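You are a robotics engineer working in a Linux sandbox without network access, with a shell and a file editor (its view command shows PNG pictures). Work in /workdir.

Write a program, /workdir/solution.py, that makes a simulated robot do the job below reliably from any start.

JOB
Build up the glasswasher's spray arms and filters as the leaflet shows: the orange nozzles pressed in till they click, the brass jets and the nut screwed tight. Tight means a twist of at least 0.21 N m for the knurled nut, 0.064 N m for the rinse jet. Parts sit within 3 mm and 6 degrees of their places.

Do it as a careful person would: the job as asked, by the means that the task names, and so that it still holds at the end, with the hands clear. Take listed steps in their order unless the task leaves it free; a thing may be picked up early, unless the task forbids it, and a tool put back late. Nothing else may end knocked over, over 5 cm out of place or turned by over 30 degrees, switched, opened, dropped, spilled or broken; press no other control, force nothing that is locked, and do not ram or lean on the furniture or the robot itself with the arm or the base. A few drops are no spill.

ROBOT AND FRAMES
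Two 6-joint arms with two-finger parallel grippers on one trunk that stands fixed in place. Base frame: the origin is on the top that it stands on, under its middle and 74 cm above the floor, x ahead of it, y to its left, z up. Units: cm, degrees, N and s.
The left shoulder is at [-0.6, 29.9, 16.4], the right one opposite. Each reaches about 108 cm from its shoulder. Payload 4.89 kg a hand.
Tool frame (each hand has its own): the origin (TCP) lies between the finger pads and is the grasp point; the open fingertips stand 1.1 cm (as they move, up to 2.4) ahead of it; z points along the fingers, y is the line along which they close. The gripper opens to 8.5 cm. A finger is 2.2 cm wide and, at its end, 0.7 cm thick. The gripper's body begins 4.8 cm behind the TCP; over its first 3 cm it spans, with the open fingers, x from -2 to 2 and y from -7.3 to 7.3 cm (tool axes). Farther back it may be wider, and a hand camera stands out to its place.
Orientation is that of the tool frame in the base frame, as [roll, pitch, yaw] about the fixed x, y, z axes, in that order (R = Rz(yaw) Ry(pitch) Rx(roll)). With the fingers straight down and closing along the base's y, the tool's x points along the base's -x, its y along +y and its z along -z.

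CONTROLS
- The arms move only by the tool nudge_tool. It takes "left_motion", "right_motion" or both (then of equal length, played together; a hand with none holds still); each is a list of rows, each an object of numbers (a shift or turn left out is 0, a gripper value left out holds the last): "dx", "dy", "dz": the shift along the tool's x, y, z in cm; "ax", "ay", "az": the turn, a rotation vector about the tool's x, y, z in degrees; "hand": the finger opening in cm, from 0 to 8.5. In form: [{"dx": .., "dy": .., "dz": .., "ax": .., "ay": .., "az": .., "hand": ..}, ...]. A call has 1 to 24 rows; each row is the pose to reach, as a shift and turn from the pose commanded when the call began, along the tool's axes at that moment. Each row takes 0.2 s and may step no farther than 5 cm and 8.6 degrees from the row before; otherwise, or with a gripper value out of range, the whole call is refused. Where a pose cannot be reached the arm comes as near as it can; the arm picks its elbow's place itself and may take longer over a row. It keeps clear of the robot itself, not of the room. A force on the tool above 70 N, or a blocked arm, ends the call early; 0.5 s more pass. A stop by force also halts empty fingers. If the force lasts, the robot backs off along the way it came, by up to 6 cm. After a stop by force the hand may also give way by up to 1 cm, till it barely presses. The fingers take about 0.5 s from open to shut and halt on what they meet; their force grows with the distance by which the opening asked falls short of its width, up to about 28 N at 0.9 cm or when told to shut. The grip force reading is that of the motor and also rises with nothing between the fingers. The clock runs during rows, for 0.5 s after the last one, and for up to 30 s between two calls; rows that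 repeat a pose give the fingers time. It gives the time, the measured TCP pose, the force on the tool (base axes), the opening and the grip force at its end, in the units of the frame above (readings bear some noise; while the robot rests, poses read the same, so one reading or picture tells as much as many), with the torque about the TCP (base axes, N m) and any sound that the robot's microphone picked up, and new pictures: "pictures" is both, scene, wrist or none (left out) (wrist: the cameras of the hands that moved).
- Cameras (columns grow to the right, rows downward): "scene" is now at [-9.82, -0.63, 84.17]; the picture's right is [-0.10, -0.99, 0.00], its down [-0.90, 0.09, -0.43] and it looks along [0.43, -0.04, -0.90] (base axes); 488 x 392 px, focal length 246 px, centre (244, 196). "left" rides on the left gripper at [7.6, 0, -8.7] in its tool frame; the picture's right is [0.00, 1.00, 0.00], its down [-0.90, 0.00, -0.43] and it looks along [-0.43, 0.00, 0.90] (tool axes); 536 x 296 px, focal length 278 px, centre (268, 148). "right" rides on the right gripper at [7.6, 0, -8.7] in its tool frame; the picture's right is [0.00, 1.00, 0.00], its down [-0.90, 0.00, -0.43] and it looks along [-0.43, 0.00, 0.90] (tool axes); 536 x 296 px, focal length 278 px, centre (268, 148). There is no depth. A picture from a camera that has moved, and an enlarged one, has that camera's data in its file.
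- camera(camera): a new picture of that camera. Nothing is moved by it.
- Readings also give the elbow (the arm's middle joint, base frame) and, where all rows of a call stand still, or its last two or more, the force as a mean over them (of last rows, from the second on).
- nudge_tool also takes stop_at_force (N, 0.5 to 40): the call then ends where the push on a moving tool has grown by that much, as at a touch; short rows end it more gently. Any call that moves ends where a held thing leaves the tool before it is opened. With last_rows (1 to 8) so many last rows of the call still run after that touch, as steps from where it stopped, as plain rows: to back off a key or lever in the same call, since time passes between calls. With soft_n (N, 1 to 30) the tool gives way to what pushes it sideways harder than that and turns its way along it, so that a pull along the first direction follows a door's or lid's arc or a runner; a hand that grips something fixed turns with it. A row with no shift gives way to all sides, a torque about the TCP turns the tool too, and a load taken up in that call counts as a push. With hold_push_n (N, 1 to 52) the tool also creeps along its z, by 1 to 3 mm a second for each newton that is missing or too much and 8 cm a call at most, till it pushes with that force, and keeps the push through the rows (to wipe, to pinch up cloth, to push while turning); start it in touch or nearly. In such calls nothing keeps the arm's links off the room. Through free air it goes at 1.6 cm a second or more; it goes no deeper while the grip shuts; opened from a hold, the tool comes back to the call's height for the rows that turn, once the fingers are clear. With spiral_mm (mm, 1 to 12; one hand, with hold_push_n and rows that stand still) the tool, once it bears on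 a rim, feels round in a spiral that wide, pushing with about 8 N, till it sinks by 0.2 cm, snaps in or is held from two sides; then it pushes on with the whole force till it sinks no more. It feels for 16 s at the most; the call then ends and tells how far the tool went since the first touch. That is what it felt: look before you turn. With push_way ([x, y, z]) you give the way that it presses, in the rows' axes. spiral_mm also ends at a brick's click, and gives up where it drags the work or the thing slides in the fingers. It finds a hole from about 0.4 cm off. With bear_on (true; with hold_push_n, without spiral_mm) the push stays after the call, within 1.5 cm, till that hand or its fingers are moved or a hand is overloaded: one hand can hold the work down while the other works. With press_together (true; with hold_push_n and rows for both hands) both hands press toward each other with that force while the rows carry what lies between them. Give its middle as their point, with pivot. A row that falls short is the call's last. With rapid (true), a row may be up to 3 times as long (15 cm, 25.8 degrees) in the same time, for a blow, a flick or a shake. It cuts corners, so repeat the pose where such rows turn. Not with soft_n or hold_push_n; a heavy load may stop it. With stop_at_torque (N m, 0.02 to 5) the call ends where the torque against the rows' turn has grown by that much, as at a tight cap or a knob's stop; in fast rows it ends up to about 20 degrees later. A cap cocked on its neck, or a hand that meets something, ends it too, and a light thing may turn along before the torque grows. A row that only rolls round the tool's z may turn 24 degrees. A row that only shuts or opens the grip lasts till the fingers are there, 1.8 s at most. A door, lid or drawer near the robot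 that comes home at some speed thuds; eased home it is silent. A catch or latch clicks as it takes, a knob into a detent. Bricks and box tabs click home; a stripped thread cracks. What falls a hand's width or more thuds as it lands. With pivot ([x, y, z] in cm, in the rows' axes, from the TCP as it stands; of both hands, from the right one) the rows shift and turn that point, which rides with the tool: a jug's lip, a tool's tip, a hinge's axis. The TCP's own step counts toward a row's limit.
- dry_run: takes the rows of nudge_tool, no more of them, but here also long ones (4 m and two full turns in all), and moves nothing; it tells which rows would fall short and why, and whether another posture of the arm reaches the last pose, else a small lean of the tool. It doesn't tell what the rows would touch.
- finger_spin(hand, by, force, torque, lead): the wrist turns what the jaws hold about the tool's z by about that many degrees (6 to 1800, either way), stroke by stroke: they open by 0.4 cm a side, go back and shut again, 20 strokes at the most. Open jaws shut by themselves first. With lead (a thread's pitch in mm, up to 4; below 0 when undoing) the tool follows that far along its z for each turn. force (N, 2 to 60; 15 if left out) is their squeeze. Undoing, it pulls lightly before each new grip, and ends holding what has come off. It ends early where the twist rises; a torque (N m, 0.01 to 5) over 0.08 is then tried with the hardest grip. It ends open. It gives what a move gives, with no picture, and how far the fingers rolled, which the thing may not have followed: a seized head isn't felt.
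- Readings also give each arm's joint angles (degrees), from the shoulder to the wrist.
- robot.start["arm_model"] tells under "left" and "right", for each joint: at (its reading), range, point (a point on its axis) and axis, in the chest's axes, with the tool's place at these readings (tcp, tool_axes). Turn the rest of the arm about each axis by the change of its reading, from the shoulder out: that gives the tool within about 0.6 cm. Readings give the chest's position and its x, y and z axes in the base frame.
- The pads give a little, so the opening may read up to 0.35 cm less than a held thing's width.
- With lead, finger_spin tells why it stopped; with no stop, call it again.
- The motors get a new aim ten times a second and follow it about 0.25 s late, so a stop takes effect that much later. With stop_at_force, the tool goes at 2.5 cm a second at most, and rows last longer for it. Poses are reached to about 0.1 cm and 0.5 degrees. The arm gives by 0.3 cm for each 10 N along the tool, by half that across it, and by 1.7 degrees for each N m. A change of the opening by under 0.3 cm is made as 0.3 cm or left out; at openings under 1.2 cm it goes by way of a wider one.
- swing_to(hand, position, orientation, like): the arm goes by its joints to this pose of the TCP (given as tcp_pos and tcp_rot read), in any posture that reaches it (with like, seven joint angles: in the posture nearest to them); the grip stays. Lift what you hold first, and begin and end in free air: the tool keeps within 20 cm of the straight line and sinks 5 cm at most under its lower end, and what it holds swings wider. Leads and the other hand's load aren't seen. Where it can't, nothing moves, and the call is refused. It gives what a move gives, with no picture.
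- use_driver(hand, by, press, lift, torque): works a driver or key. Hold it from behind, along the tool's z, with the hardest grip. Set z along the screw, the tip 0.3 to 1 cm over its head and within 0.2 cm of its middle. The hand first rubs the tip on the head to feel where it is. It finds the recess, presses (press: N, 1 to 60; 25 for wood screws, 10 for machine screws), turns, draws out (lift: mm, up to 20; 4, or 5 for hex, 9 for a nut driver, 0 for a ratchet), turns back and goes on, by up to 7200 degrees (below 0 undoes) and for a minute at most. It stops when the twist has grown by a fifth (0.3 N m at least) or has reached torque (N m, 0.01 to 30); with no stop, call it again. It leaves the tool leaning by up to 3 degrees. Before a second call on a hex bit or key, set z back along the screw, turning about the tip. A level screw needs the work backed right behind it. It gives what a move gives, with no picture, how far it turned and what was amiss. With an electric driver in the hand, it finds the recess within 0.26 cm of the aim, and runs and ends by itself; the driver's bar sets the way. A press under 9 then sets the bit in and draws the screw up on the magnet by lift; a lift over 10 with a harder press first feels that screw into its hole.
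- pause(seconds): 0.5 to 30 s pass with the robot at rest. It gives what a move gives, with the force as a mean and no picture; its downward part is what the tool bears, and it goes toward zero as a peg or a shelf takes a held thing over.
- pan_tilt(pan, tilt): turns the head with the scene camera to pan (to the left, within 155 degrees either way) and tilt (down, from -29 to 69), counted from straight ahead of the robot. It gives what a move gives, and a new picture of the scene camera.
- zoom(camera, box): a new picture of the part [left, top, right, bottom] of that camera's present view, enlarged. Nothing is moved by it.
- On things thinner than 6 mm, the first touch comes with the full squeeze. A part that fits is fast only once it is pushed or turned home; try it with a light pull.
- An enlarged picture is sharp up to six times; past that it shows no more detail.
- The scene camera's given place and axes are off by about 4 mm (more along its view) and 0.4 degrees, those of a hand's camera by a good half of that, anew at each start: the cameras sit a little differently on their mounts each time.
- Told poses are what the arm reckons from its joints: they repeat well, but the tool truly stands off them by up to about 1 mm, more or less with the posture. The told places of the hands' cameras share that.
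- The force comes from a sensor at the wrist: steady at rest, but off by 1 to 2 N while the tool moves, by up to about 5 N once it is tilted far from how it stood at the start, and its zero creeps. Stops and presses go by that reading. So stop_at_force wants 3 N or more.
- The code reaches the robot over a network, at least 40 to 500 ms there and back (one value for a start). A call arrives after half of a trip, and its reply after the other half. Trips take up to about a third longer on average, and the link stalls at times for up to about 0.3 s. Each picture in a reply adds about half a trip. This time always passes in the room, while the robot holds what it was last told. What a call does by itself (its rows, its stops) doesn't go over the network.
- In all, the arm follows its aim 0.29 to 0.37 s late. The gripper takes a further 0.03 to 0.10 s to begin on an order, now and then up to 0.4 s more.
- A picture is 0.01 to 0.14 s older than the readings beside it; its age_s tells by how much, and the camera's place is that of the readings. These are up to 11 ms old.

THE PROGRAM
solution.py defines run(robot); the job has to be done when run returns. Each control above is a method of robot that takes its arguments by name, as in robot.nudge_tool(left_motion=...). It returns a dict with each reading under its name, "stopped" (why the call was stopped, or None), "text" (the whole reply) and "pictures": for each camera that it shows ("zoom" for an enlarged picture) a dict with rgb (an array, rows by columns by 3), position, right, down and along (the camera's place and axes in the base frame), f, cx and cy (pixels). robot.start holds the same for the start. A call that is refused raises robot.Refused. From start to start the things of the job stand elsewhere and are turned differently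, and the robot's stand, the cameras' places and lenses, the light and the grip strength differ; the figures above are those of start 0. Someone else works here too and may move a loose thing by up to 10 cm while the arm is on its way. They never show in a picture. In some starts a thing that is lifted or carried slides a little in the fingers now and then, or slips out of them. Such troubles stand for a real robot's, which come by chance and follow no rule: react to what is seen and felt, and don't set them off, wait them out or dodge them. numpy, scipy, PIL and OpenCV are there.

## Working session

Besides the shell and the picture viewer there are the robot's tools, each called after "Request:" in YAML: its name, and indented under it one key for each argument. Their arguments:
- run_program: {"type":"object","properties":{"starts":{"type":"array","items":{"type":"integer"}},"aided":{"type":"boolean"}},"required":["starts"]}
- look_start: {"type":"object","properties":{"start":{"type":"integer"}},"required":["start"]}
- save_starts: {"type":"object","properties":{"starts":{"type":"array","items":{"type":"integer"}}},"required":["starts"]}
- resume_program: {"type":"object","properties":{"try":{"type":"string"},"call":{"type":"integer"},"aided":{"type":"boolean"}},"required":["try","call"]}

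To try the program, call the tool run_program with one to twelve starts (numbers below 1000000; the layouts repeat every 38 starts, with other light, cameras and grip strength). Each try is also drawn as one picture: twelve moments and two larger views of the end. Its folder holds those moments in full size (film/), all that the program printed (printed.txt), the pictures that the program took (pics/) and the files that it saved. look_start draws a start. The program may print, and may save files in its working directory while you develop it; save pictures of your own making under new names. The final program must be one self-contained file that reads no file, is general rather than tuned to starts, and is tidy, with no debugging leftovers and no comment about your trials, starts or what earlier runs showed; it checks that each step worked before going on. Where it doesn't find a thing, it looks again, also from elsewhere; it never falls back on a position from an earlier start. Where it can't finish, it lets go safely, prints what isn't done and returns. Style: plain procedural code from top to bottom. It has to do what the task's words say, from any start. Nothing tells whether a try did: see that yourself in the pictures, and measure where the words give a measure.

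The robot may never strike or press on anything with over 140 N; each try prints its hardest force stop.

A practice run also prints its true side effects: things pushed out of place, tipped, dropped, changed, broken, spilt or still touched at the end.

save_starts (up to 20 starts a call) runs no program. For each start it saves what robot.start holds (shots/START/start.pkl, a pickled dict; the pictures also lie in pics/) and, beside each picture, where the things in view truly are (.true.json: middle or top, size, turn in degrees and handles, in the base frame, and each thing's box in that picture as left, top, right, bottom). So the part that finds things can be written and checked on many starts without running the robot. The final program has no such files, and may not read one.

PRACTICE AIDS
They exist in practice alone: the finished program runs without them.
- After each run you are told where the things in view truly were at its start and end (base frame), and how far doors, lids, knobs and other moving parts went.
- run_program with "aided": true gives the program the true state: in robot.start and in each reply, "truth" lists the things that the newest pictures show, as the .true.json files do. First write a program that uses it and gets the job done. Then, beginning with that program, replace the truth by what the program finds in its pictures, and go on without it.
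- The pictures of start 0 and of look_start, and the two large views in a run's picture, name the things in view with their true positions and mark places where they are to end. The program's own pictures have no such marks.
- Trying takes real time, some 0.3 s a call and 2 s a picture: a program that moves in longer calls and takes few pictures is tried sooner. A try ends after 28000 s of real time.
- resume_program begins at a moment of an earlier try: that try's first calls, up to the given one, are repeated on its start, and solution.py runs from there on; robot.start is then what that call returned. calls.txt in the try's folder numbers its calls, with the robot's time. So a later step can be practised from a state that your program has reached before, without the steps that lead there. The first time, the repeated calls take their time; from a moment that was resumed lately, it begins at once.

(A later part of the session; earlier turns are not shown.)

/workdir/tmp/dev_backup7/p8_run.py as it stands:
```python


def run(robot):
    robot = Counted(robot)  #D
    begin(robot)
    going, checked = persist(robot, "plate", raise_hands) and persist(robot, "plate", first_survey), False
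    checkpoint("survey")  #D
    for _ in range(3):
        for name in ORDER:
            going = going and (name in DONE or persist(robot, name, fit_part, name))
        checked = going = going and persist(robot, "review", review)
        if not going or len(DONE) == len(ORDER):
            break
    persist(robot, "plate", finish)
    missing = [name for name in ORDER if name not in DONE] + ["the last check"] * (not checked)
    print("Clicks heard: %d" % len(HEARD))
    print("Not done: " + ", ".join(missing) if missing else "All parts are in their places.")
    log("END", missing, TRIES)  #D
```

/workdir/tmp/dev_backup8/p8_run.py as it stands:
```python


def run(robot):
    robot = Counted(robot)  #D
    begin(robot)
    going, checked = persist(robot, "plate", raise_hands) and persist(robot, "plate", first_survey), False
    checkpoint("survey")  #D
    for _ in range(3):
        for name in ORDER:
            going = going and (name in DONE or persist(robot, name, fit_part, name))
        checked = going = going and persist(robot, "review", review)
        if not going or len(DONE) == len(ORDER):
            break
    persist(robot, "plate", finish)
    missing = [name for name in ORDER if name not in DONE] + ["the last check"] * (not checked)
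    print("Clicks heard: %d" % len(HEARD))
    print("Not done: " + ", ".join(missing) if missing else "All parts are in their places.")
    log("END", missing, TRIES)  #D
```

Request:
run_program:
  starts: [38,43,46,49,52]
  aided: true

```text
start 38: the program ran to its end; ended at 167 s after 56 calls; force stops 0; side effects: none; picture: runs/051_start38/film.png
truly, at the start (base frame, cm): sump plate middle [30.9, 2.5, 8.9], turned -90.0 degrees; overflow pipe middle [41.7, -17.8, 5.7], turned -95.0 degrees; bearing ring middle [27.7, -29.2, 1.7], turned -12.0 degrees; wash arm middle [27.6, 20.1, 2.4], turned 179.0 degrees; spacer sleeve middle [37.0, -37.4, 1.1], turned -79.0 degrees; rinse arm middle [40.1, 31.5, 2.2], turned 5.0 degrees; thrust washer middle [53.2, -29.4, 0.5], turned 111.0 degrees; knurled nut middle [16.9, -18.7, 2.2], turned 53.0 degrees; spray arm leaflet middle [56.4, 1.0, 13.3], turned -90.0 degrees; blue parts board middle [30.5, 1.0, 1.4], turned -90.0 degrees
truly, at the end (base frame, cm): sump plate middle [30.9, 2.5, 8.9], turned -90.0 degrees; filter cup middle [19.6, -36.6, 2.6], turned 87.0 degrees; fine sieve middle [26.0, -40.0, 2.1], turned 5.0 degrees; overflow pipe middle [41.7, -17.8, 5.7], turned -95.0 degrees; bearing ring middle [27.7, -29.2, 1.7], turned -12.0 degrees; wash arm middle [27.6, 20.1, 2.4], turned 179.0 degrees; spacer sleeve middle [37.0, -37.4, 1.1], turned -79.0 degrees; rinse arm middle [40.1, 31.5, 2.2], turned 5.0 degrees; thrust washer middle [53.2, -29.4, 0.5], turned 111.0 degrees; knurled nut middle [16.9, -18.7, 2.2], turned 53.0 degrees; wash nozzle middle [15.3, -3.0, 0.8], turned 36.0 degrees; wash nozzle middle [19.4, 26.7, 2.0], turned 1.0 degrees; wash nozzle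 middle [9.6, 3.2, 0.8], turned 7.0 degrees; wash nozzle middle [9.7, -5.1, 0.8], turned 81.0 degrees; wash nozzle middle [10.2, 15.8, 0.8], turned -56.0 degrees; wash nozzle middle [15.3, -27.0, 1.2], turned 67.0 degrees

start 43: the program ran to its end; ended at 123 s after 51 calls; force stops 0; side effects: none; picture: runs/051_start43/film.png
truly, at the start (base frame, cm): sump plate middle [33.3, 1.0, 8.9], turned -90.0 degrees; filter cup middle [33.4, -37.2, 2.5], turned 8.0 degrees; fine sieve middle [44.4, -33.5, 3.3], turned 171.0 degrees; overflow pipe middle [39.5, -16.8, 5.7], turned -90.0 degrees; bearing ring middle [35.7, -22.4, 1.7], turned 61.0 degrees; wash arm middle [39.1, 33.9, 2.4], turned -179.0 degrees; rinse arm middle [29.9, 21.4, 2.2], turned -9.0 degrees; knurled nut middle [9.7, -19.1, 1.0], turned -48.0 degrees; spray arm leaflet middle [56.1, 2.6, 13.3], turned -91.0 degrees; blue parts board middle [30.5, 1.0, 1.4], turned -90.0 degrees
truly, at the end (base frame, cm): sump plate middle [33.3, 1.0, 8.9], turned -90.0 degrees; filter cup middle [33.4, -37.2, 2.5], turned 8.0 degrees; fine sieve middle [44.4, -33.5, 3.3], turned 171.0 degrees; overflow pipe middle [39.5, -16.8, 5.7], turned -90.0 degrees; bearing ring middle [35.7, -22.4, 1.7], turned 61.0 degrees; wash arm middle [39.1, 33.9, 2.4], turned -179.0 degrees; spacer sleeve middle [24.8, -39.6, 1.1], turned -2.0 degrees; rinse arm middle [29.9, 21.4, 2.2], turned -9.0 degrees; thrust washer middle [45.1, -27.0, 1.3], turned -22.0 degrees; knurled nut middle [9.7, -19.1, 1.0], turned -48.0 degrees; wash nozzle middle [11.1, -7.7, 0.8], turned 46.0 degrees; wash nozzle middle [20.2, 0.5, 2.0], turned -87.0 degrees; wash nozzle middle [10.0, -2.3, 0.8], turned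 -146.0 degrees; wash nozzle middle [14.6, -6.0, 0.8], turned -126.0 degrees; wash nozzle middle [21.5, -29.8, 2.0], turned 120.0 degrees; wash nozzle middle [10.6, 10.4, 0.8], turned 41.0 degrees

start 46: the program ran to its end; ended at 124 s after 59 calls; force stops 0; side effects: none; picture: runs/051_start46/film.png
truly, at the start (base frame, cm): sump plate middle [33.3, 1.0, 8.9], turned -90.0 degrees; filter cup middle [49.2, -30.3, 1.9], turned 58.0 degrees; overflow pipe middle [37.4, -16.5, 5.7], turned -62.0 degrees; bearing ring middle [32.3, -18.5, 1.7], turned -90.0 degrees; wash arm middle [26.4, 21.1, 2.4], turned 1.0 degrees; spacer sleeve middle [33.1, -40.4, 1.1], turned -147.0 degrees; rinse arm middle [26.8, 31.3, 2.2], turned -169.0 degrees; thrust washer middle [41.7, -31.8, 1.7], turned -179.0 degrees; wash nozzle middle [14.6, -3.9, 0.8], turned 12.0 degrees; wash nozzle middle [10.6, 0.3, 0.8], turned -58.0 degrees; wash nozzle middle [10.7, -7.9, 0.8], turned 128.0 degrees; spray arm leaflet middle [56.2, 1.2, 13.3], turned -91.0 degrees; blue parts board middle [30.5, 1.0, 1.4], turned -90.0 degrees
truly, at the end (base frame, cm): sump plate middle [33.3, 1.0, 8.9], turned -90.0 degrees; filter cup middle [49.2, -30.3, 1.9], turned 58.0 degrees; fine sieve middle [19.1, -36.5, 2.7], turned -172.0 degrees; overflow pipe middle [37.4, -16.5, 5.7], turned -62.0 degrees; bearing ring middle [32.3, -18.5, 1.7], turned -90.0 degrees; wash arm middle [26.4, 21.1, 2.4], turned 1.0 degrees; spacer sleeve middle [33.1, -40.4, 1.1], turned -147.0 degrees; rinse arm middle [26.8, 31.3, 2.2], turned -169.0 degrees; thrust washer middle [41.7, -31.8, 1.7], turned -179.0 degrees; knurled nut middle [25.7, -33.5, 2.2], turned -91.0 degrees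; wash nozzle middle [14.6, -3.9, 0.8], turned 12.0 degrees; wash nozzle middle [10.6, 0.3, 0.8], turned -58.0 degrees; wash nozzle middle [21.8, -19.4, 2.0], turned 53.0 degrees; wash nozzle middle [10.7, -7.9, 0.8], turned 128.0 degrees; wash nozzle middle [16.5, 5.9, 2.0], turned -40.0 degrees; wash nozzle middle [13.2, 13.7, 0.8], turned 80.0 degrees

start 49: the program ran to its end; ended at 128 s after 51 calls; force stops 0; side effects: none; picture: runs/051_start49/film.png
truly, at the start (base frame, cm): sump plate middle [33.3, 1.0, 8.9], turned -90.0 degrees; filter cup middle [33.4, -39.5, 1.9], turned 75.0 degrees; fine sieve middle [46.6, -32.9, 2.1], turned -19.0 degrees; overflow pipe middle [39.5, -19.5, 5.7], turned -33.0 degrees; wash arm middle [30.5, 21.5, 2.4], turned 0.0 degrees; spacer sleeve middle [40.1, -33.8, 2.3], turned -115.0 degrees; rinse arm middle [30.5, 29.0, 2.2], turned 0.0 degrees; thrust washer middle [39.7, -27.5, 1.7], turned -115.0 degrees; knurled nut middle [25.0, -28.4, 2.2], turned -156.0 degrees; spray arm leaflet middle [56.3, 4.1, 13.3], turned -89.0 degrees; blue parts board middle [30.5, 1.0, 1.4], turned -90.0 degrees
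truly, at the end (base frame, cm): sump plate middle [33.3, 1.0, 8.9], turned -90.0 degrees; filter cup middle [33.4, -39.5, 1.9], turned 75.0 degrees; fine sieve middle [46.6, -32.9, 2.1], turned -19.0 degrees; overflow pipe middle [39.5, -19.5, 5.7], turned -33.0 degrees; bearing ring middle [22.0, -40.9, 0.5], turned 29.0 degrees; wash arm middle [30.5, 21.5, 2.4], turned 0.0 degrees; spacer sleeve middle [40.1, -33.8, 2.3], turned -115.0 degrees; rinse arm middle [30.5, 29.0, 2.2], turned 0.0 degrees; thrust washer middle [39.7, -27.5, 1.7], turned -115.0 degrees; knurled nut middle [25.0, -28.4, 2.2], turned -156.0 degrees; wash nozzle middle [22.5, 34.6, 2.0], turned -90.0 degrees; wash nozzle middle [10.6, 11.0, 0.8], turned -133.0 degrees; wash nozzle middle [18.5, -13.1, 2.0], turned 114.0 degrees; wash nozzle middle [18.7, -16.5, 2.0], turned -113.0 degrees; wash nozzle middle [14.9, 11.3, 0.8], turned -159.0 degrees; wash nozzle middle [12.4, -13.4, 0.8], turned 93.0 degrees

start 52: the program ran to its end; ended at 135 s after 51 calls; force stops 0; side effects: none; picture: runs/051_start52/film.png
truly, at the start (base frame, cm): sump plate middle [33.3, 6.0, 8.9], turned -90.0 degrees; filter cup middle [32.6, -27.5, 3.1], turned 42.0 degrees; fine sieve middle [34.0, -16.3, 3.3], turned -85.0 degrees; overflow pipe middle [39.5, -11.8, 5.7], turned -90.0 degrees; bearing ring middle [29.0, -37.2, 0.5], turned 93.0 degrees; wash arm middle [30.5, 26.5, 2.4], turned 0.0 degrees; spacer sleeve middle [38.0, -34.6, 1.1], turned 138.0 degrees; rinse arm middle [30.5, 34.0, 2.2], turned 0.0 degrees; thrust washer middle [47.0, -23.1, 0.5], turned -160.0 degrees; knurled nut middle [15.1, -22.9, 1.2], turned -163.0 degrees; spray arm leaflet middle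 [56.0, 3.7, 13.3], turned -89.0 degrees; blue parts board middle [30.5, 6.0, 1.4], turned -90.0 degrees
truly, at the end (base frame, cm): sump plate middle [33.3, 6.0, 8.9], turned -90.0 degrees; filter cup middle [32.6, -27.5, 3.1], turned 42.0 degrees; fine sieve middle [34.0, -16.3, 3.3], turned -85.0 degrees; overflow pipe middle [39.5, -11.8, 5.7], turned -90.0 degrees; bearing ring middle [29.0, -37.2, 0.5], turned 93.0 degrees; wash arm middle [30.5, 26.5, 2.4], turned 0.0 degrees; spacer sleeve middle [38.0, -34.6, 1.1], turned 138.0 degrees; rinse arm middle [30.5, 34.0, 2.2], turned 0.0 degrees; thrust washer middle [47.0, -23.1, 0.5], turned -160.0 degrees; knurled nut middle [15.1, -22.9, 1.2], turned -163.0 degrees; wash nozzle middle [17.0, 10.5, 2.0], turned 61.0 degrees; wash nozzle middle [12.3, -5.4, 0.8], turned 41.0 degrees; wash nozzle middle [10.8, 7.5, 0.8], turned -41.0 degrees; wash nozzle middle [11.9, 0.4, 0.8], turned 167.0 degrees; wash nozzle middle [16.9, 2.1, 2.0], turned -113.0 degrees; wash nozzle middle [13.4, -1.9, 0.8], turned 108.0 degrees
```

```bash
cd /workdir; ls; ls dev tmp runs | head -150; cat dev/final.sh; cat dev/mk.sh; cat dev/t14.py
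```

```text
__pycache__
dev
pics
runs
shots
solution.py
start0
tmp
dev:
build.sh
dbg.py
dims.py
final.sh
last.py
lib0.py
meas.py
mk.sh
mkm.sh
mont.py
ortho.py
p1_model.py
p2_motion.py
p3_camera.py
p4_vision.py
p5_find.py
p6_plan.py
p7_job.py
p8_run.py
t1.py
t10.py
t11.py
t12.py
t13.py
t14.py
t2.py
t3.py
t4.py
t5.py
t6.py
t7.py
t8.py
t9.py
vis.py

runs:
002_start0
003_start0
004_start0
005_start0
006_start0
007_start0
008_start0
009_start0
009_start1
009_start2
009_start3
009_start4
009_start5
009_start6
009_start7
009_start8
009_start9
010_start10
010_start11
010_start12
010_start13
010_start14
010_start15
010_start16
010_start17
010_start18
010_start19
011_start0
012_start0
013_start0
014_start0
015_start0
015_start11
015_start13
015_start16
015_start17
015_start3
015_start5
015_start6
015_start7
015_start8
016_start0
017_start0
018_start0
019_start0
020_start0
021_start0
022_start0
023_start0
023_start16
023_start3
023_start7
024_start0
025_start0
026_start0
027_start0
028_start0
029_start0
030_start0
030_start11
030_start16
030_start18
030_start3
030_start7
031_start3
032_start0
033_start1
033_start10
033_start2
033_start4
033_start5
033_start6
033_start8
033_start9
034_start12
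034_start13
034_start14
034_start15
034_start17
034_start18
034_start19
034_start8
035_start12
035_start14
035_start38
035_start41
035_start45
035_start49
035_start54
035_start56
036_start39
036_start40
036_start41
036_start42
036_start43
036_start44
037_start40
038_start41
039_start42
040_start46
040_start47
040_start48
040_start50
040_start51
040_start53
041_start39
041_start41
041_start44
041_start52
041_start55
041_start57
042_start40
042_start42
#!/bin/bash
cd /workdir/dev; cat p1_model.py p2_motion.py p3_camera.py p4_vision.py p5_find.py p6_plan.py p7_job.py p8_run.py | grep -v '#D$' > ../solution.py
cd ..; python3 -m py_compile solution.py; grep -nE "\b(log|rd|keep|keepfit|trace|checkpoint|Counted)\(" solution.py | grep -v np.log; awk 'length>120{print FILENAME": "FNR" long"}' solution.py; wc -l solution.py
#!/bin/bash
# usage: mk.sh runfile [state.pkl]
cd /workdir/dev; cat p1_model.py dbg.py p2_motion.py p3_camera.py p4_vision.py p5_find.py p6_plan.py p7_job.py $1 > ../solution.py
cd ..; if [ -n "$2" ]; then echo "STATE='$(base64 -w0 $2)'" >> solution.py; fi; python3 -m py_compile solution.py


def strand(robot, name, a):
    kind = PARTS[name]; rad = SHAPES[kind]["radius"]
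    if abs(lean_of(WORLD[name]["pose"]) - 90) > 10: return False
    spot = carry(turn("z", a), (5 + rad + (3.0 if abs(a) > 40 else 5.5), 0, 0))
    if distances(np.array([spot + (0, 0, 1.5)]), packed(solids_of(set(WORLD) - {name})))[0] < 3.2: return False
    pushes = []
    for hand, sign, slant in itertools.product(SIDE, (1, -1), (42, 52, 35)):
        c, s = np.cos(np.radians(slant)), np.sin(np.radians(slant))
        P = [shift(*carry(turn("z", a), (5 + g + 0.5 * s + 1.1 * c - 0.6, 0, 0.25 + 1.1 * s))) @ downward(a + 90 - 90 * sign, sign * slant) @ shift(z=-fingertip(0)) for g in ((6.5 if abs(a) > 40 else 9), 2 * rad - 1.0)]
        pushes.append((min(clearance(hand, p, hand_balls(0), obstacles(hand, without=[name])) for p in (*P, P[0] @ shift(z=-5))), hand, P))
    cl, pusher, P = max(pushes, key=lambda p: p[0])
    if cl < 0.03: return False
    locate(robot, name)
    packs = {h: obstacles(h, without=[name]) for h in SIDE}; best = None
    for way in sorted(ways_to_shift(name), key=lambda w: w["cost"])[:150]:
        for hand, flip in itertools.product(SIDE, (90, -90)):
            goal = shift(*spot) @ turn("z", a + flip - heading(way["rest"][:3, 2])) @ way["rest"]
            cost = way["cost"] + awkwardness(hand, way["pose"] @ way["grip"], way["width"], 1.2, [(0, 0, 3)], packs[hand])
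            if cost < (best["cost"] if best else 99):
                cost += awkwardness(hand, goal @ way["grip"], way["width"], 0.5, [(0, 0, 3)], packs[hand])
                if cost < (best["cost"] if best else 99): best = dict(way, cost=cost, hand=hand, spare=1.2, goal=goal, final=False, out=np.zeros(3))
    if not best: return False
    pick_up(robot, name, best); set_down(robot, best["hand"], best["goal"])
    set_fingers(robot, pusher, 0); travel(robot, pusher, P[0] @ shift(z=-5)); slide(robot, pusher, P[0], 1)
    log("PUSH", name, a, feel_toward(robot, pusher, P[1], 4, 0.1), rd(tool_now(pusher)[:3, 3] - P[1][:3, 3]))
    slide(robot, pusher, P[0], 0.5); slide(robot, pusher, P[0] @ shift(z=-5), 1)
    return True


def run(robot):
    robot = Counted(robot)
    rng = np.random.default_rng(int(np.sum(robot.start["pictures"]["scene"]["rgb"])))
    begin(robot); raise_hands(robot); persist(robot, "plate", first_survey)
    count = 0
    for attempt in range(60):
        if count >= 3 or READ["clock"] > 1300: break
        name = ("wash nozzle %d" % rng.integers(1, 7), "rinse jet %d" % rng.integers(1, 5))[int(rng.random() < 0.6)]
        try:
            if name not in WORLD or not strand(robot, name, float(rng.uniform(-110, 110))): continue
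        except Setback as e:
            log("STRAND", e); persist(robot, name, lambda r: recover(r, name)); continue
        count += 1
        del WORLD[name]; TRIES[name] = 1
        checkpoint("stranded")
        def step(robot):
            if not step.looked: step.looked = True; recover(robot, name)
            near = [n for n in WORLD if PARTS.get(n) == PARTS[name] and length(place_of(WORLD[n])[:2]) < 8]
            if near and near[0] != name:
                other = WORLD.pop(name, None); WORLD[name] = WORLD.pop(near[0])
                if other: WORLD[near[0]] = other
            if not near and name in WORLD and sum(PARTS.get(n) == PARTS[name] for n in WORLD) < sum(k == PARTS[name] for k in PARTS.values()):
                free = [n for n in PARTS if PARTS[n] == PARTS[name] and n not in WORLD][0]; WORLD[free] = WORLD.pop(name)
            if name not in WORLD:
                hide = {n: WORLD[n] for n in PARTS if PARTS[n] == PARTS[name] and n in WORLD}
                SEATED.update({}); keepP = {n: PARTS[n] for n in hide}
                for n in hide: SEATED[n] = None
                try: search(robot, name)
                finally:
                    for n in hide: SEATED.pop(n)
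            move = plan_move(name, False); locate(robot, name, move and move["hand"])
            move = plan_move(name, False)
            if not move: raise Setback("no grip")
            pick_up(robot, name, move); set_down(robot, move["hand"], move["goal"])
        step.looked = False
        log("RESULT", name, persist(robot, name, step), TRIES.get(name)); TRIES.pop(name)
    persist(robot, "plate", finish)
def print(*a): pass
```

```bash
cd /workdir; wc -l dev/*.py
```

```text
    41 dev/dbg.py
    44 dev/dims.py
     9 dev/last.py
    88 dev/lib0.py
    15 dev/meas.py
    17 dev/mont.py
    19 dev/ortho.py
   352 dev/p1_model.py
   196 dev/p2_motion.py
   110 dev/p3_camera.py
   218 dev/p4_vision.py
   379 dev/p5_find.py
   254 dev/p6_plan.py
   633 dev/p7_job.py
    20 dev/p8_run.py
    17 dev/t1.py
    35 dev/t10.py
    12 dev/t11.py
    53 dev/t12.py
    43 dev/t13.py
    69 dev/t14.py
    42 dev/t2.py
    17 dev/t3.py
    20 dev/t4.py
    19 dev/t5.py
    27 dev/t6.py
    47 dev/t7.py
    11 dev/t8.py
    22 dev/t9.py
    46 dev/vis.py
  2875 total
```

```bash
cd /workdir; cp tmp/final_v4.py solution.py; for s in 38 43 46 49 52; do echo == $s; head -c 1500 runs/051_start$s/log.txt; tail -n 3 runs/051_start$s/calls.txt; done; cat tmp/h.py; cat tmp/ends.py
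```

```text
== 38
54 159.9 s nudge_tool
55 165.6 s nudge_tool
56 166.9 s nudge_tool
== 43
49 116.9 s nudge_tool
50 122.4 s nudge_tool
51 123.3 s nudge_tool
== 46
57 118.1 s nudge_tool
58 123.2 s nudge_tool
59 124.1 s nudge_tool
== 49
49 121.3 s nudge_tool
50 126.6 s nudge_tool
51 127.6 s nudge_tool
== 52
49 128.5 s nudge_tool
50 133.9 s nudge_tool
51 135.0 s nudge_tool
exec(open('/workdir/dev/vis.py').read()); exec(open('dev/p6_plan.py').read()); exec(open('dev/p7_job.py').read())
def zooms(run):
    calls=[l.split() for l in open('runs/%s/calls.txt'%run)]; T=[float(c[1]) for c in calls if c[3] in('zoom','pan_tilt')]
    fs=sorted([f for f in glob.glob('runs/%s/pics/*.json'%run) if 'true' not in f and not f.split('/')[-1].startswith('000')],key=lambda f:int(f.split('/')[-1].split('_')[0]))
    assert len(T)==len(fs),(len(T),len(fs)); return np.array(T),fs
def tool_at(run,t):
    T,fs=zooms(run); i=np.flatnonzero(T<=t+.6)[-1]; j=json.load(open(fs[i])); j['rgb']=np.zeros((2,2,3)); return as_view(j,'x')['told']@inverse(CAMERA),fs[i]
def state_at(run,t):
    c=[(float(re.match(r'\[(\d+)',l).group(1)),int(l.split()[3])) for l in open('runs/%s/log.txt'%run) if 'CHECKPOINT' in l]
    return state('runs/%s/state_%d.pkl'%(run,[n for tt,n in c if tt<=t][-1]))
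def report(hand,tool,op):
    q=joints_for(hand,tool); arm,upper=arm_balls(hand,q); hb=hand_balls(op); g=moved_balls(tool,hb); F=arm_frames(hand,q)
    S={n:solids_of([n]) for n in WORLD}; S.update({'room%d'%i:[s] for i,s in enumerate(ROOM)}); S['oarm']=arm_balls(OTHER[hand],PARKED)[1]; S['tray']=placed([TRAY],WORLD['board']['pose'])
    out=[]
    for n,s in S.items():
        for tag,B in (('arm',arm),('hand',g)):
            d=distances(B[:,:3],packed(s))-B[:,3]; i=d.argmin(); out.append((round(float(d[i]),1),n,tag,int(i) if tag=='arm' else rd(hb[i],1)))
    print('  q',rd(q,0),'tcp',rd(tool[:3,3],1),'z',rd(tool[:3,2]),'x',rd(tool[:3,0]),'elbow',rd(F[1][:3,3],1),'wrist',rd(F[2][:3,3],1)); print('    ',[o for o in sorted(out,key=lambda o:o[0]) if o[2]=='arm'][:3],[o for o in sorted(out,key=lambda o:o[0]) if o[2]=='hand' and o[3][3]>1][:3])
if __name__=='__main__':
  for run,t in (('030_start0',1210),('030_start0',1257),('030_start3',556),('030_start3',1114),('030_start16',1615)):
    state_at(run,t); tool,f=tool_at(run,t); print(run,t,f); report('right',tool@shift(z=4.5),2.8)
  for run,t,d in (('030_start11',2498,2.4),('030_start18',1017,2.5)):
    state_at(run,t); tool,f=tool_at(run,t); print(run,t,f); report('right',shift(z=-d)@tool,1.7)
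import sys,glob,json,numpy as np,cv2
from PIL import Image
ims=[]
for d in sorted(glob.glob('runs/%s_start*'%sys.argv[1])):
    calls=[l.split() for l in open(d+'/calls.txt')]
    fs=sorted([f for f in glob.glob(d+'/pics/*.json') if 'true' not in f],key=lambda f:int(f.split('/')[-1].split('_')[0]))
    # widest hand pictures late in the run = the look round the finished work
    late=[(json.load(open(f))['f'],k,f) for k,f in enumerate(fs[-45:])]
    fmin=min(l[0] for l in late); wide=[l[2] for l in late if l[0]<fmin*1.4][-2:]
    for f in wide:
        im=np.array(Image.open(f[:-5]+'.png').convert('RGB')); im=(255*(im/255)**.75).astype('u1'); cv2.putText(im,d[-7:],(4,18),0,.6,(255,255,0),2); ims.append(im)
h=max(i.shape[0] for i in ims); w=max(i.shape[1] for i in ims); cols=3; R=(len(ims)+cols-1)//cols; W=np.zeros((h*R,w*cols,3),'u1')
for k,i in enumerate(ims): W[k//cols*h:k//cols*h+i.shape[0],k%cols*w:k%cols*w+i.shape[1]]=i
Image.fromarray(W).save('tmp/m.png')head: cannot open 'runs/051_start38/log.txt' for reading: No such file or directory
head: cannot open 'runs/051_start43/log.txt' for reading: No such file or directory
head: cannot open 'runs/051_start46/log.txt' for reading: No such file or directory
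head: cannot open 'runs/051_start49/log.txt' for reading: No such file or directory
head: cannot open 'runs/051_start52/log.txt' for reading: No such file or directory
```

```bash
cd /workdir; cat dev/p6_plan.py dev/p8_run.py
```

```text
# ---------------------------------------------------------------- choosing grips

# kind -> half width, the heights between which it is gripped, and how low fingers may reach at its place
GRIPS = {"overflow pipe": (1.2, 0.2, 8.8, 5.0), "filter cup": (2.4, 0.3, 3.8, 2.0),
         "fine sieve": (0.65, 0.8, 4.05, 3.05), "bearing ring": (2.1, 0, 1.0, 0.2), "wash arm": (1.5, 0, 2.4, 0.2),
         "wash nozzle": (0.8, 0, 1.22, 0.25), "spacer sleeve": (1.645, 0, 2.2, 0.4), "rinse arm": (1.2, 0, 2.0, 0.2),
         "thrust washer": (1.4, 0, 1.0, 0.2), "knurled nut": (1.56, 0.63, 1.82, 0.6),
         "rinse jet": (0.87, 0, 1.28, 0.25)}

# name -> what takes it, its pose there, and how far over that it meets the rim and is free to move sideways
SEATS = {"overflow pipe": ("plate", shift(*PIPE_SEAT, PLATE_TOP - 1.6), 1.6, 1.6),
         "filter cup": ("plate", shift(*CUP_SEAT, PLATE_TOP - 1.6), 1.6, 1.6),
         "fine sieve": ("filter cup", shift(z=0.4), 3.4, 3.4)}
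for part, height, spin in (("bearing ring", HUB_TOP, 0), ("wash arm", 6.4, 90), ("spacer sleeve", 8.8, 0),
                           ("rinse arm", 11.0, 0), ("thrust washer", SQUARE_TOP, 0), ("knurled nut", 14.0, 0)):
    rim = SQUARE_TOP if height < SQUARE_TOP else THREAD_TOP
    SEATS[part] = "plate", shift(z=height) @ turn("z", spin), rim - height, THREAD_TOP - height
for part, arm, depth in (("wash nozzle", "wash arm", 0.9), ("rinse jet", "rinse arm", 0.5)):
    for number, hole in enumerate(sorted(SHAPES[arm]["holes"], key=abs), 1):
        SEATS["%s %d" % (part, number)] = arm, shift(hole, 0, SHAPES[arm]["thick"]), depth, depth

# kind -> how far over its place it comes to bear before it is pressed or screwed home
PROUD = {"wash nozzle": 0.3, "knurled nut": 0.75, "rinse jet": 0.34}

# kind -> the twist to which it is screwed in, and the twist that it then has to withstand, in N m
THREADS = {"knurled nut": (0.3, 0.25), "rinse jet": (0.1, 0.085)}
PITCH = 0.125


def seat_of(name):
    return WORLD[SEATS[name][0]]["pose"] @ SEATS[name][1]


def grips(kind, tilt):
    """Places on a part for the middle of the fingertips' edge at one tilt of the tool, and how poor each is."""
    _, low, high, _ = GRIPS[kind]
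    x, z = np.meshgrid(np.arange(-15, 16) / 10, np.arange(low - 1.5, high + 1.5, 0.05))
    edges = np.c_[x.ravel(), np.zeros(x.size), z.ravel()]
    wall = (np.linspace((0, 0, low), (0, 0, high), 40)[:, None] - edges) @ downward(0, tilt)[:3, :3]
    touch = ramp(np.abs(wall[..., 0]), 1.1, 0.7) * ramp(wall[..., 2], 0, -0.3) * ramp(wall[..., 2], -3.2, -2.9)
    span = touch.mean(0) * (high - low)
    centre = (wall * touch[..., None]).sum(0) / (touch.sum(0)[:, None] + 1e-6)
    poor = (3 * ramp(span, min(high - low, 2.2), 0) + 0.4 * np.abs(centre[:, 0]) + 0.1 * np.abs(centre[:, 2] + 1)
            + 0.03 * np.abs(edges[:, 2] - (low + high) / 2))
    return edges[span > 0.3], poor[span > 0.3]


def lowest_corner(pose, edges, tilt, half_width):
    """How low the fingertips reach for each of these grips on a part at a pose."""
    rises = np.abs((pose @ downward(0, tilt))[2, :2])
    return carry(pose, edges)[:, 2] - rises @ (1.1, half_width + 1.0)


def ways_to_hold(name, lean):
    """Grips across a part that suit both where it lies and the lean at which it is to be set down.

    The lean is None for its place. Each way has a cost, the part's pose as gripped, the tool's pose on it,
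    the width between the fingers and the part's pose as it is to rest.
    """
    kind, pose = WORLD[name]["kind"], WORLD[name]["pose"]
    half_width, _, _, lowest = GRIPS[kind]
    round_ = "tubes" in SHAPES[kind]
    if round_:
        pose = pose @ turn("z", heading(-pose[2, :2]))
    bottom = place_of(WORLD[name])[2] - carry(resting(kind, 0, lean_of(pose)), middle_of(kind))[2]
    steepest = 65 if lean is not None else 0 if kind in THREADS else 30
    for tilt in range(-170, 181, 10):
        last_slant = abs(abs(tilt) - (lean or 0))
        if last_slant > steepest:
            continue
        edges, poor = grips(kind, tilt)
        rest = np.eye(4) if lean is None else resting(kind, 0, np.copysign(lean, tilt))
        suits = lowest_corner(rest, edges, tilt, half_width) > (lowest if lean is None else 0.2) - 0.01
        if lean is None and kind in THREADS:
            suits &= edges[:, 0] == 0
        for spin in range(0, 360, 15 if round_ else 180):
            spun = pose @ turn("z", spin)
            way = spun @ downward(0, tilt)
            slant = 180 - lean_of(way)
            if slant > 65:
                continue
            heights = lowest_corner(spun, edges, tilt, half_width) - bottom
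            fitting = [np.where(suits & (heights > rise), poor, np.inf) for rise in (0.19, 0.6, 1.1, 1.5)]
            cost = (slant / 50) ** 2 + (last_slant / (25 if lean is None else 50)) ** 2 + abs(way[2, 1])
            for best in {costs.argmin() for costs in fitting if costs.min() < np.inf}:
                grip = shift(*edges[best]) @ downward(0, tilt) @ shift(z=-fingertip(2 * half_width))
                yield dict(cost=cost + poor[best], pose=spun, grip=grip, width=2 * half_width, rest=rest)


def ways_to_shift(name):
    """Grips on any two opposite sides of a turned part, good enough to move it into the open as it lies."""
    pose, middle = WORLD[name]["pose"], place_of(WORLD[name])
    points = carry(pose, [(outer * np.cos(a), outer * np.sin(a), z) for a in np.arange(24) * np.pi / 12
                          for outer, _, low, high in SHAPES[PARTS[name]]["tubes"] for z in np.linspace(low, high, 15)])
    foot, pack = np.r_[middle[:2], points[:, 2].min()], packed(neighbours(name, middle) + ROOM[:1])
    for choice in itertools.product(range(0, 360, 15), (0, -15, 15, -30, 30, -42, 42, -52, 52, -62, 62, -72, 72),
                                    (0, -0.45, 0.45, -0.85, 0.85), (1, 0.55, 0.25, -0.1, -0.5)):
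        yaw, tilt, aside, depth = choice + RANDOM.uniform(-1, 1, 4) * (4, 5, 0.2, 0.2) * (TRIES.get(name, 0) > 1)
        edge = shift(*middle) @ downward(heading(pose[:3, 2]) + yaw, tilt) @ shift(aside, 0, depth)
        x, y, z = carry(inverse(edge), points).T
        passed, pinched = y[(np.abs(x) < 1.4) & (z < 0.2)], y[(np.abs(x) < 0.95) & (z < -0.15)]
        clear = edge[2, 3] - 1.1 * abs(edge[2, 0]) > foot[2] + 0.2
        if clear and len(pinched) > 30 and np.ptp(passed) < min(7.2, np.ptp(pinched) + 0.2):
            width, oblique = np.ptp(passed), abs(np.sin(2 * np.arcsin(np.clip(pose[:3, 2] @ edge[:3, 1], -1, 1))))
            bulge = np.ptp(y[(np.abs(x) < 0.95) & (z < 0.2)]) - np.ptp(pinched)  # past the tips, so it may pop out
            cost = 2 * oblique + 4 * width + 50 * bulge + abs(tilt) / 15 + 2 * abs(aside) + 2 * (1 - depth)
            tool = edge @ shift(0, passed.min() + width / 2, -fingertip(width))
            if least_gap(moved_balls(tool, hand_balls(width + 0.6)), pack) > 0:
                yield dict(cost=cost, pose=pose, grip=inverse(pose) @ tool, width=width, rest=shift(*-foot) @ pose)


def ways_by_the_hub(name):
    """Grips along an arm, on the ends of its hub, to move it away from what it lies against."""
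    shape = SHAPES[PARTS[name]]
    width = 2 * shape["solids"][1][1][0]
    for yaw, aside in itertools.product((90, 270), (0, -0.4, 0.4)):
        grip = shift(z=shape["thick"] + 0.12) @ downward(yaw) @ shift(aside, 0, -fingertip(width))
        yield dict(cost=2 * abs(aside), pose=WORLD[name]["pose"], grip=grip, width=width, rest=np.eye(4))


def ways_to_roll(name):
    """Grips on the hub of an arm that lies on its side, to tip it so far that it falls the right way up."""
    pose, shape, middle = WORLD[name]["pose"], SHAPES[PARTS[name]], shift(*middle_of(PARTS[name]))
    roll = np.copysign(45, pose[2, 1])
    rest = shift(z=(shape["radius"] + shape["high"] / 2) * np.sqrt(0.5)) @ turn("x", roll) @ inverse(middle)
    for yaw in (0, 180):
        grip = middle @ turn("x", -2 * roll) @ downward(yaw) @ shift(z=-0.1 - fingertip(shape["high"]))
        yield dict(cost=0, pose=pose, grip=grip, width=shape["high"], rest=rest)


def way_out(name):
    """The shift that draws a part out from under the wash arm; zero if it doesn't lie there."""
    arm = seat_of("wash arm")
    x, y, z = carry(inverse(arm), place_of(WORLD[name]))
    under = "wash arm" in SEATED and abs(x) < 13 and abs(y) < 3.2 and z < 0
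    return arm[:3, :3] @ (0, np.copysign(3.2, y) - y, 0.3) * under


def drawn_back(ways):
    """The same grips, for a part that is drawn sideways toward the slanting hand before it is raised."""
    for way in ways:
        yield dict(way, out=(way["pose"] @ way["grip"])[:3, 2] * (-6, -6, -1.2))


def awkwardness(hand, tool, width, spare, offsets, pack):
    """How cramped the hand is as it opens, shuts, backs off and shifts by offsets; infinite where it can't."""
    opened, shut = hand_balls(width + spare), hand_balls(width)
    checks = [(tool, opened), (tool, shut)] + [(tool @ shift(z=-back), opened) for back in (5, 2.5, 1)]
    checks += [(shift(*offset) @ tool, shut) for offset in offsets]
    bumps = sum(length(off[:3, 3]) < 0.35 and off[2, 2] > 0.99 and abs(off[1, 1]) > 0.98
                for off in (inverse(tool) @ pose for pose in BUMPED))
    if bumps > 1 or any(clearance(hand, pose, balls, pack) < 0.03 for pose, balls in checks):
        return np.inf
    q = joints_for(hand, tool)
    to_limits = np.minimum(q - JOINT_LOW, JOINT_HIGH - q)
    balls = moved_balls(tool, opened)
    strays = np.array([(x * far, y * far, 0) for far in (0.3, 0.8) for x, y in ((1, 0), (0, 1), (-1, 0), (0, -1))])
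    gaps = distances((balls[:, :3] + strays[:, None]).reshape(-1, 3), pack).reshape(len(strays), -1) - balls[:, 3]
    to_trunk = least_gap(balls, packed(upper_arm(hand, q) + upper_arm(OTHER[hand], PARKED)))
    return ((gaps.min(1) < 0) @ np.repeat((1.2, 0.3), 4) + abs(q[5]) / 300 + 2 * ramp(to_limits, 15, 0).sum()
            + 6 * ramp(to_trunk, 6, 0) + 3 * bumps)


def free_spots(name):
    """Level places with room round them to set a part down, as (cost, point), the best first."""
    kind, pack = WORLD[name]["kind"], obstacles("left", without=[name])
    size = {"overflow pipe": 5.0, "wash arm": 12.0, "rinse arm": 12.0}.get(kind, SHAPES[kind]["radius"] + 0.8)
    around = np.array([(np.cos(a), np.sin(a), 0) for a in np.arange(12) * np.pi / 6])
    if "holes" in SHAPES[kind]:
        footprint = np.array([(x, y, 0) for x in np.linspace(-size, size, 13) for y in (-2.2, 0, 2.2)])
    else:
        footprint = np.concatenate([around * far for far in np.linspace(0, size, 4)])
    surroundings = np.concatenate([around * far for far in (3.0, 4.0, 5.5)])
    spots = []
    for x in np.arange(18.0, 45, 1.5):
        for y in np.arange(-42.0, 42, 1.5):
            spot = np.array([x, y, floor_at((x, y, 0))])
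            gaps = distances(np.r_[footprint, surroundings] + spot + (0, 0, 0.5), pack)
            if spot[2] < PLATE_TOP and np.abs(gaps[:len(footprint)] - 0.5).max() < 0.1:
                cost = 0.15 * (gaps < 0.4).sum() + length(spot - place_of(WORLD[name])) / 40 + abs(x - 30) / 30
                spots.append((cost + unrest(name), spot))
    chosen = []
    for cost, spot in sorted(spots, key=lambda pair: pair[0]):
        if len(chosen) < 20 and all(length(spot - other) > 4 + len(chosen) / 4 for _, other in chosen):
            chosen.append((cost, spot))
    return chosen


def best_release(hand, name, way, spots, packs):
    """The least awkward pose for a held part on one of these spots, or with none at its place, as (cost, pose)."""
    kind = WORLD[name]["kind"]
    spins = range(0, 360, 15 if "tubes" in SHAPES[kind] else 180)
    if spots is None:
        free = SEATS[name][3]
        rises = [(0, 0, height) for height in (free / 2, free, free + 3)]
        goals = [(0, seat_of(name) @ turn("z", spin)) for spin in spins]
    else:
        rises = [(0, 0, 3)]
        goals = [(cost, shift(*spot) @ turn("z", spin) @ way["rest"]) for cost, spot in spots for spin in spins]
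    best = (np.inf, None)
    for cost, pose in goals:
        if cost < best[0]:
            cost += awkwardness(hand, pose @ way["grip"], way["width"], 0.5, rises, packs[hand]) + unrest(name)
        for degrees in (-12, 12) if spots is None and kind == "wash nozzle" and cost < best[0] else ():
            turned = pose @ turn("z", degrees) @ way["grip"]
            cost += 5 * (clearance(hand, turned, hand_balls(way["width"]), packs[hand]) < 0.03)
        if cost < best[0] and abs(lean_of(pose) - 90) < 35:
            next_grip = shift(*carry(pose, middle_of(kind))) @ downward(heading(-pose[:3, 2]), 30) @ shift(z=-2.5)
            cost += min(awkwardness(either, next_grip, 2 * GRIPS[kind][0], 1.2, (), packs[either]) for either in SIDE)
        if cost < best[0]:
            best = cost, pose
    return best


def best_move(name, ways, spots, packs):
    """The cheapest of these ways, completed by the hand, the fingers' spare opening and the part's goal; or None."""
    best, releases, sideways = dict(cost=np.inf), {}, way_out(name)
    for way, hand in itertools.product(sorted(ways, key=lambda one: one["cost"]), SIDE):
        out = way.get("out", sideways)
        offsets = [out + (0, 0, 3)] + [out] * int(out.any())
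        for spare, penalty in ((1.2, 0), (0.6, 1)):
            cost = way["cost"] + penalty + unrest(name)
            if cost < best["cost"]:
                cost += awkwardness(hand, way["pose"] @ way["grip"], way["width"], spare, offsets, packs[hand])
            if cost < best["cost"]:
                key = hand, way["grip"].round(2).tobytes()
                if key not in releases:
                    releases[key] = best_release(hand, name, way, spots, packs)
                if cost + releases[key][0] < best["cost"]:
                    best = dict(way, cost=cost + releases[key][0], hand=hand, spare=spare, out=out,
                                goal=releases[key][1], final=spots is None)
    return best if "hand" in best else None


def plan_move(name, to_place):
    """How to take a part to its place, or else a step nearer: upright, on its side or just into the open."""
    kind, lean = PARTS[name], lean_of(WORLD[name]["pose"])
    choices = [ways_to_hold(name, None)] * to_place + [ways_to_hold(name, 0)]
    if kind in ARMS:
        choices.append(ways_to_roll(name) if abs(lean - 90) < 20 else ways_by_the_hub(name))
    else:
        choices += [ways_to_hold(name, 90 if kind in FLAT_RINGS else 115)] * int(lean > 125)
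        choices += [ways_to_shift(name), drawn_back(ways_to_shift(name))]
    spots = free_spots(name)
    for margin in (3.0, 1.5, 0.3):
        packs = {hand: obstacles(hand, without=[name], margin=margin) for hand in SIDE}
        for step, ways in enumerate(choices):
            choices[step] = ways = list(ways)
            move = best_move(name, ways, None if to_place and step == 0 else spots, packs)
            if move:
                return move
    return None


def run(robot):
    robot = Counted(robot)  #D
    begin(robot)
    surveyed, checked = persist(robot, "plate", raise_hands) and persist(robot, "plate", first_survey), False
    checkpoint("survey")  #D
    for _ in range(3 if surveyed else 0):
        for number, name in enumerate(ORDER):
            due = all(earlier in DONE or PARTS[earlier] == PARTS[name] for earlier in ORDER[:number])
            if due and name not in DONE and not persist(robot, name, fit_part, name):
                persist(robot, "plate", free_hands)
        checked = len(DONE) == len(ORDER) and persist(robot, "review", review)
        if not checked or len(DONE) == len(ORDER):
            break
    persist(robot, "plate", finish)
    missing = [name for name in ORDER if name not in DONE] + ["the last check"] * (not checked)
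    print("Clicks heard: %d" % len(HEARD))
    print("Not done: " + ", ".join(missing) if missing else "All parts are in their places.")
    log("END", missing, TRIES)  #D
```

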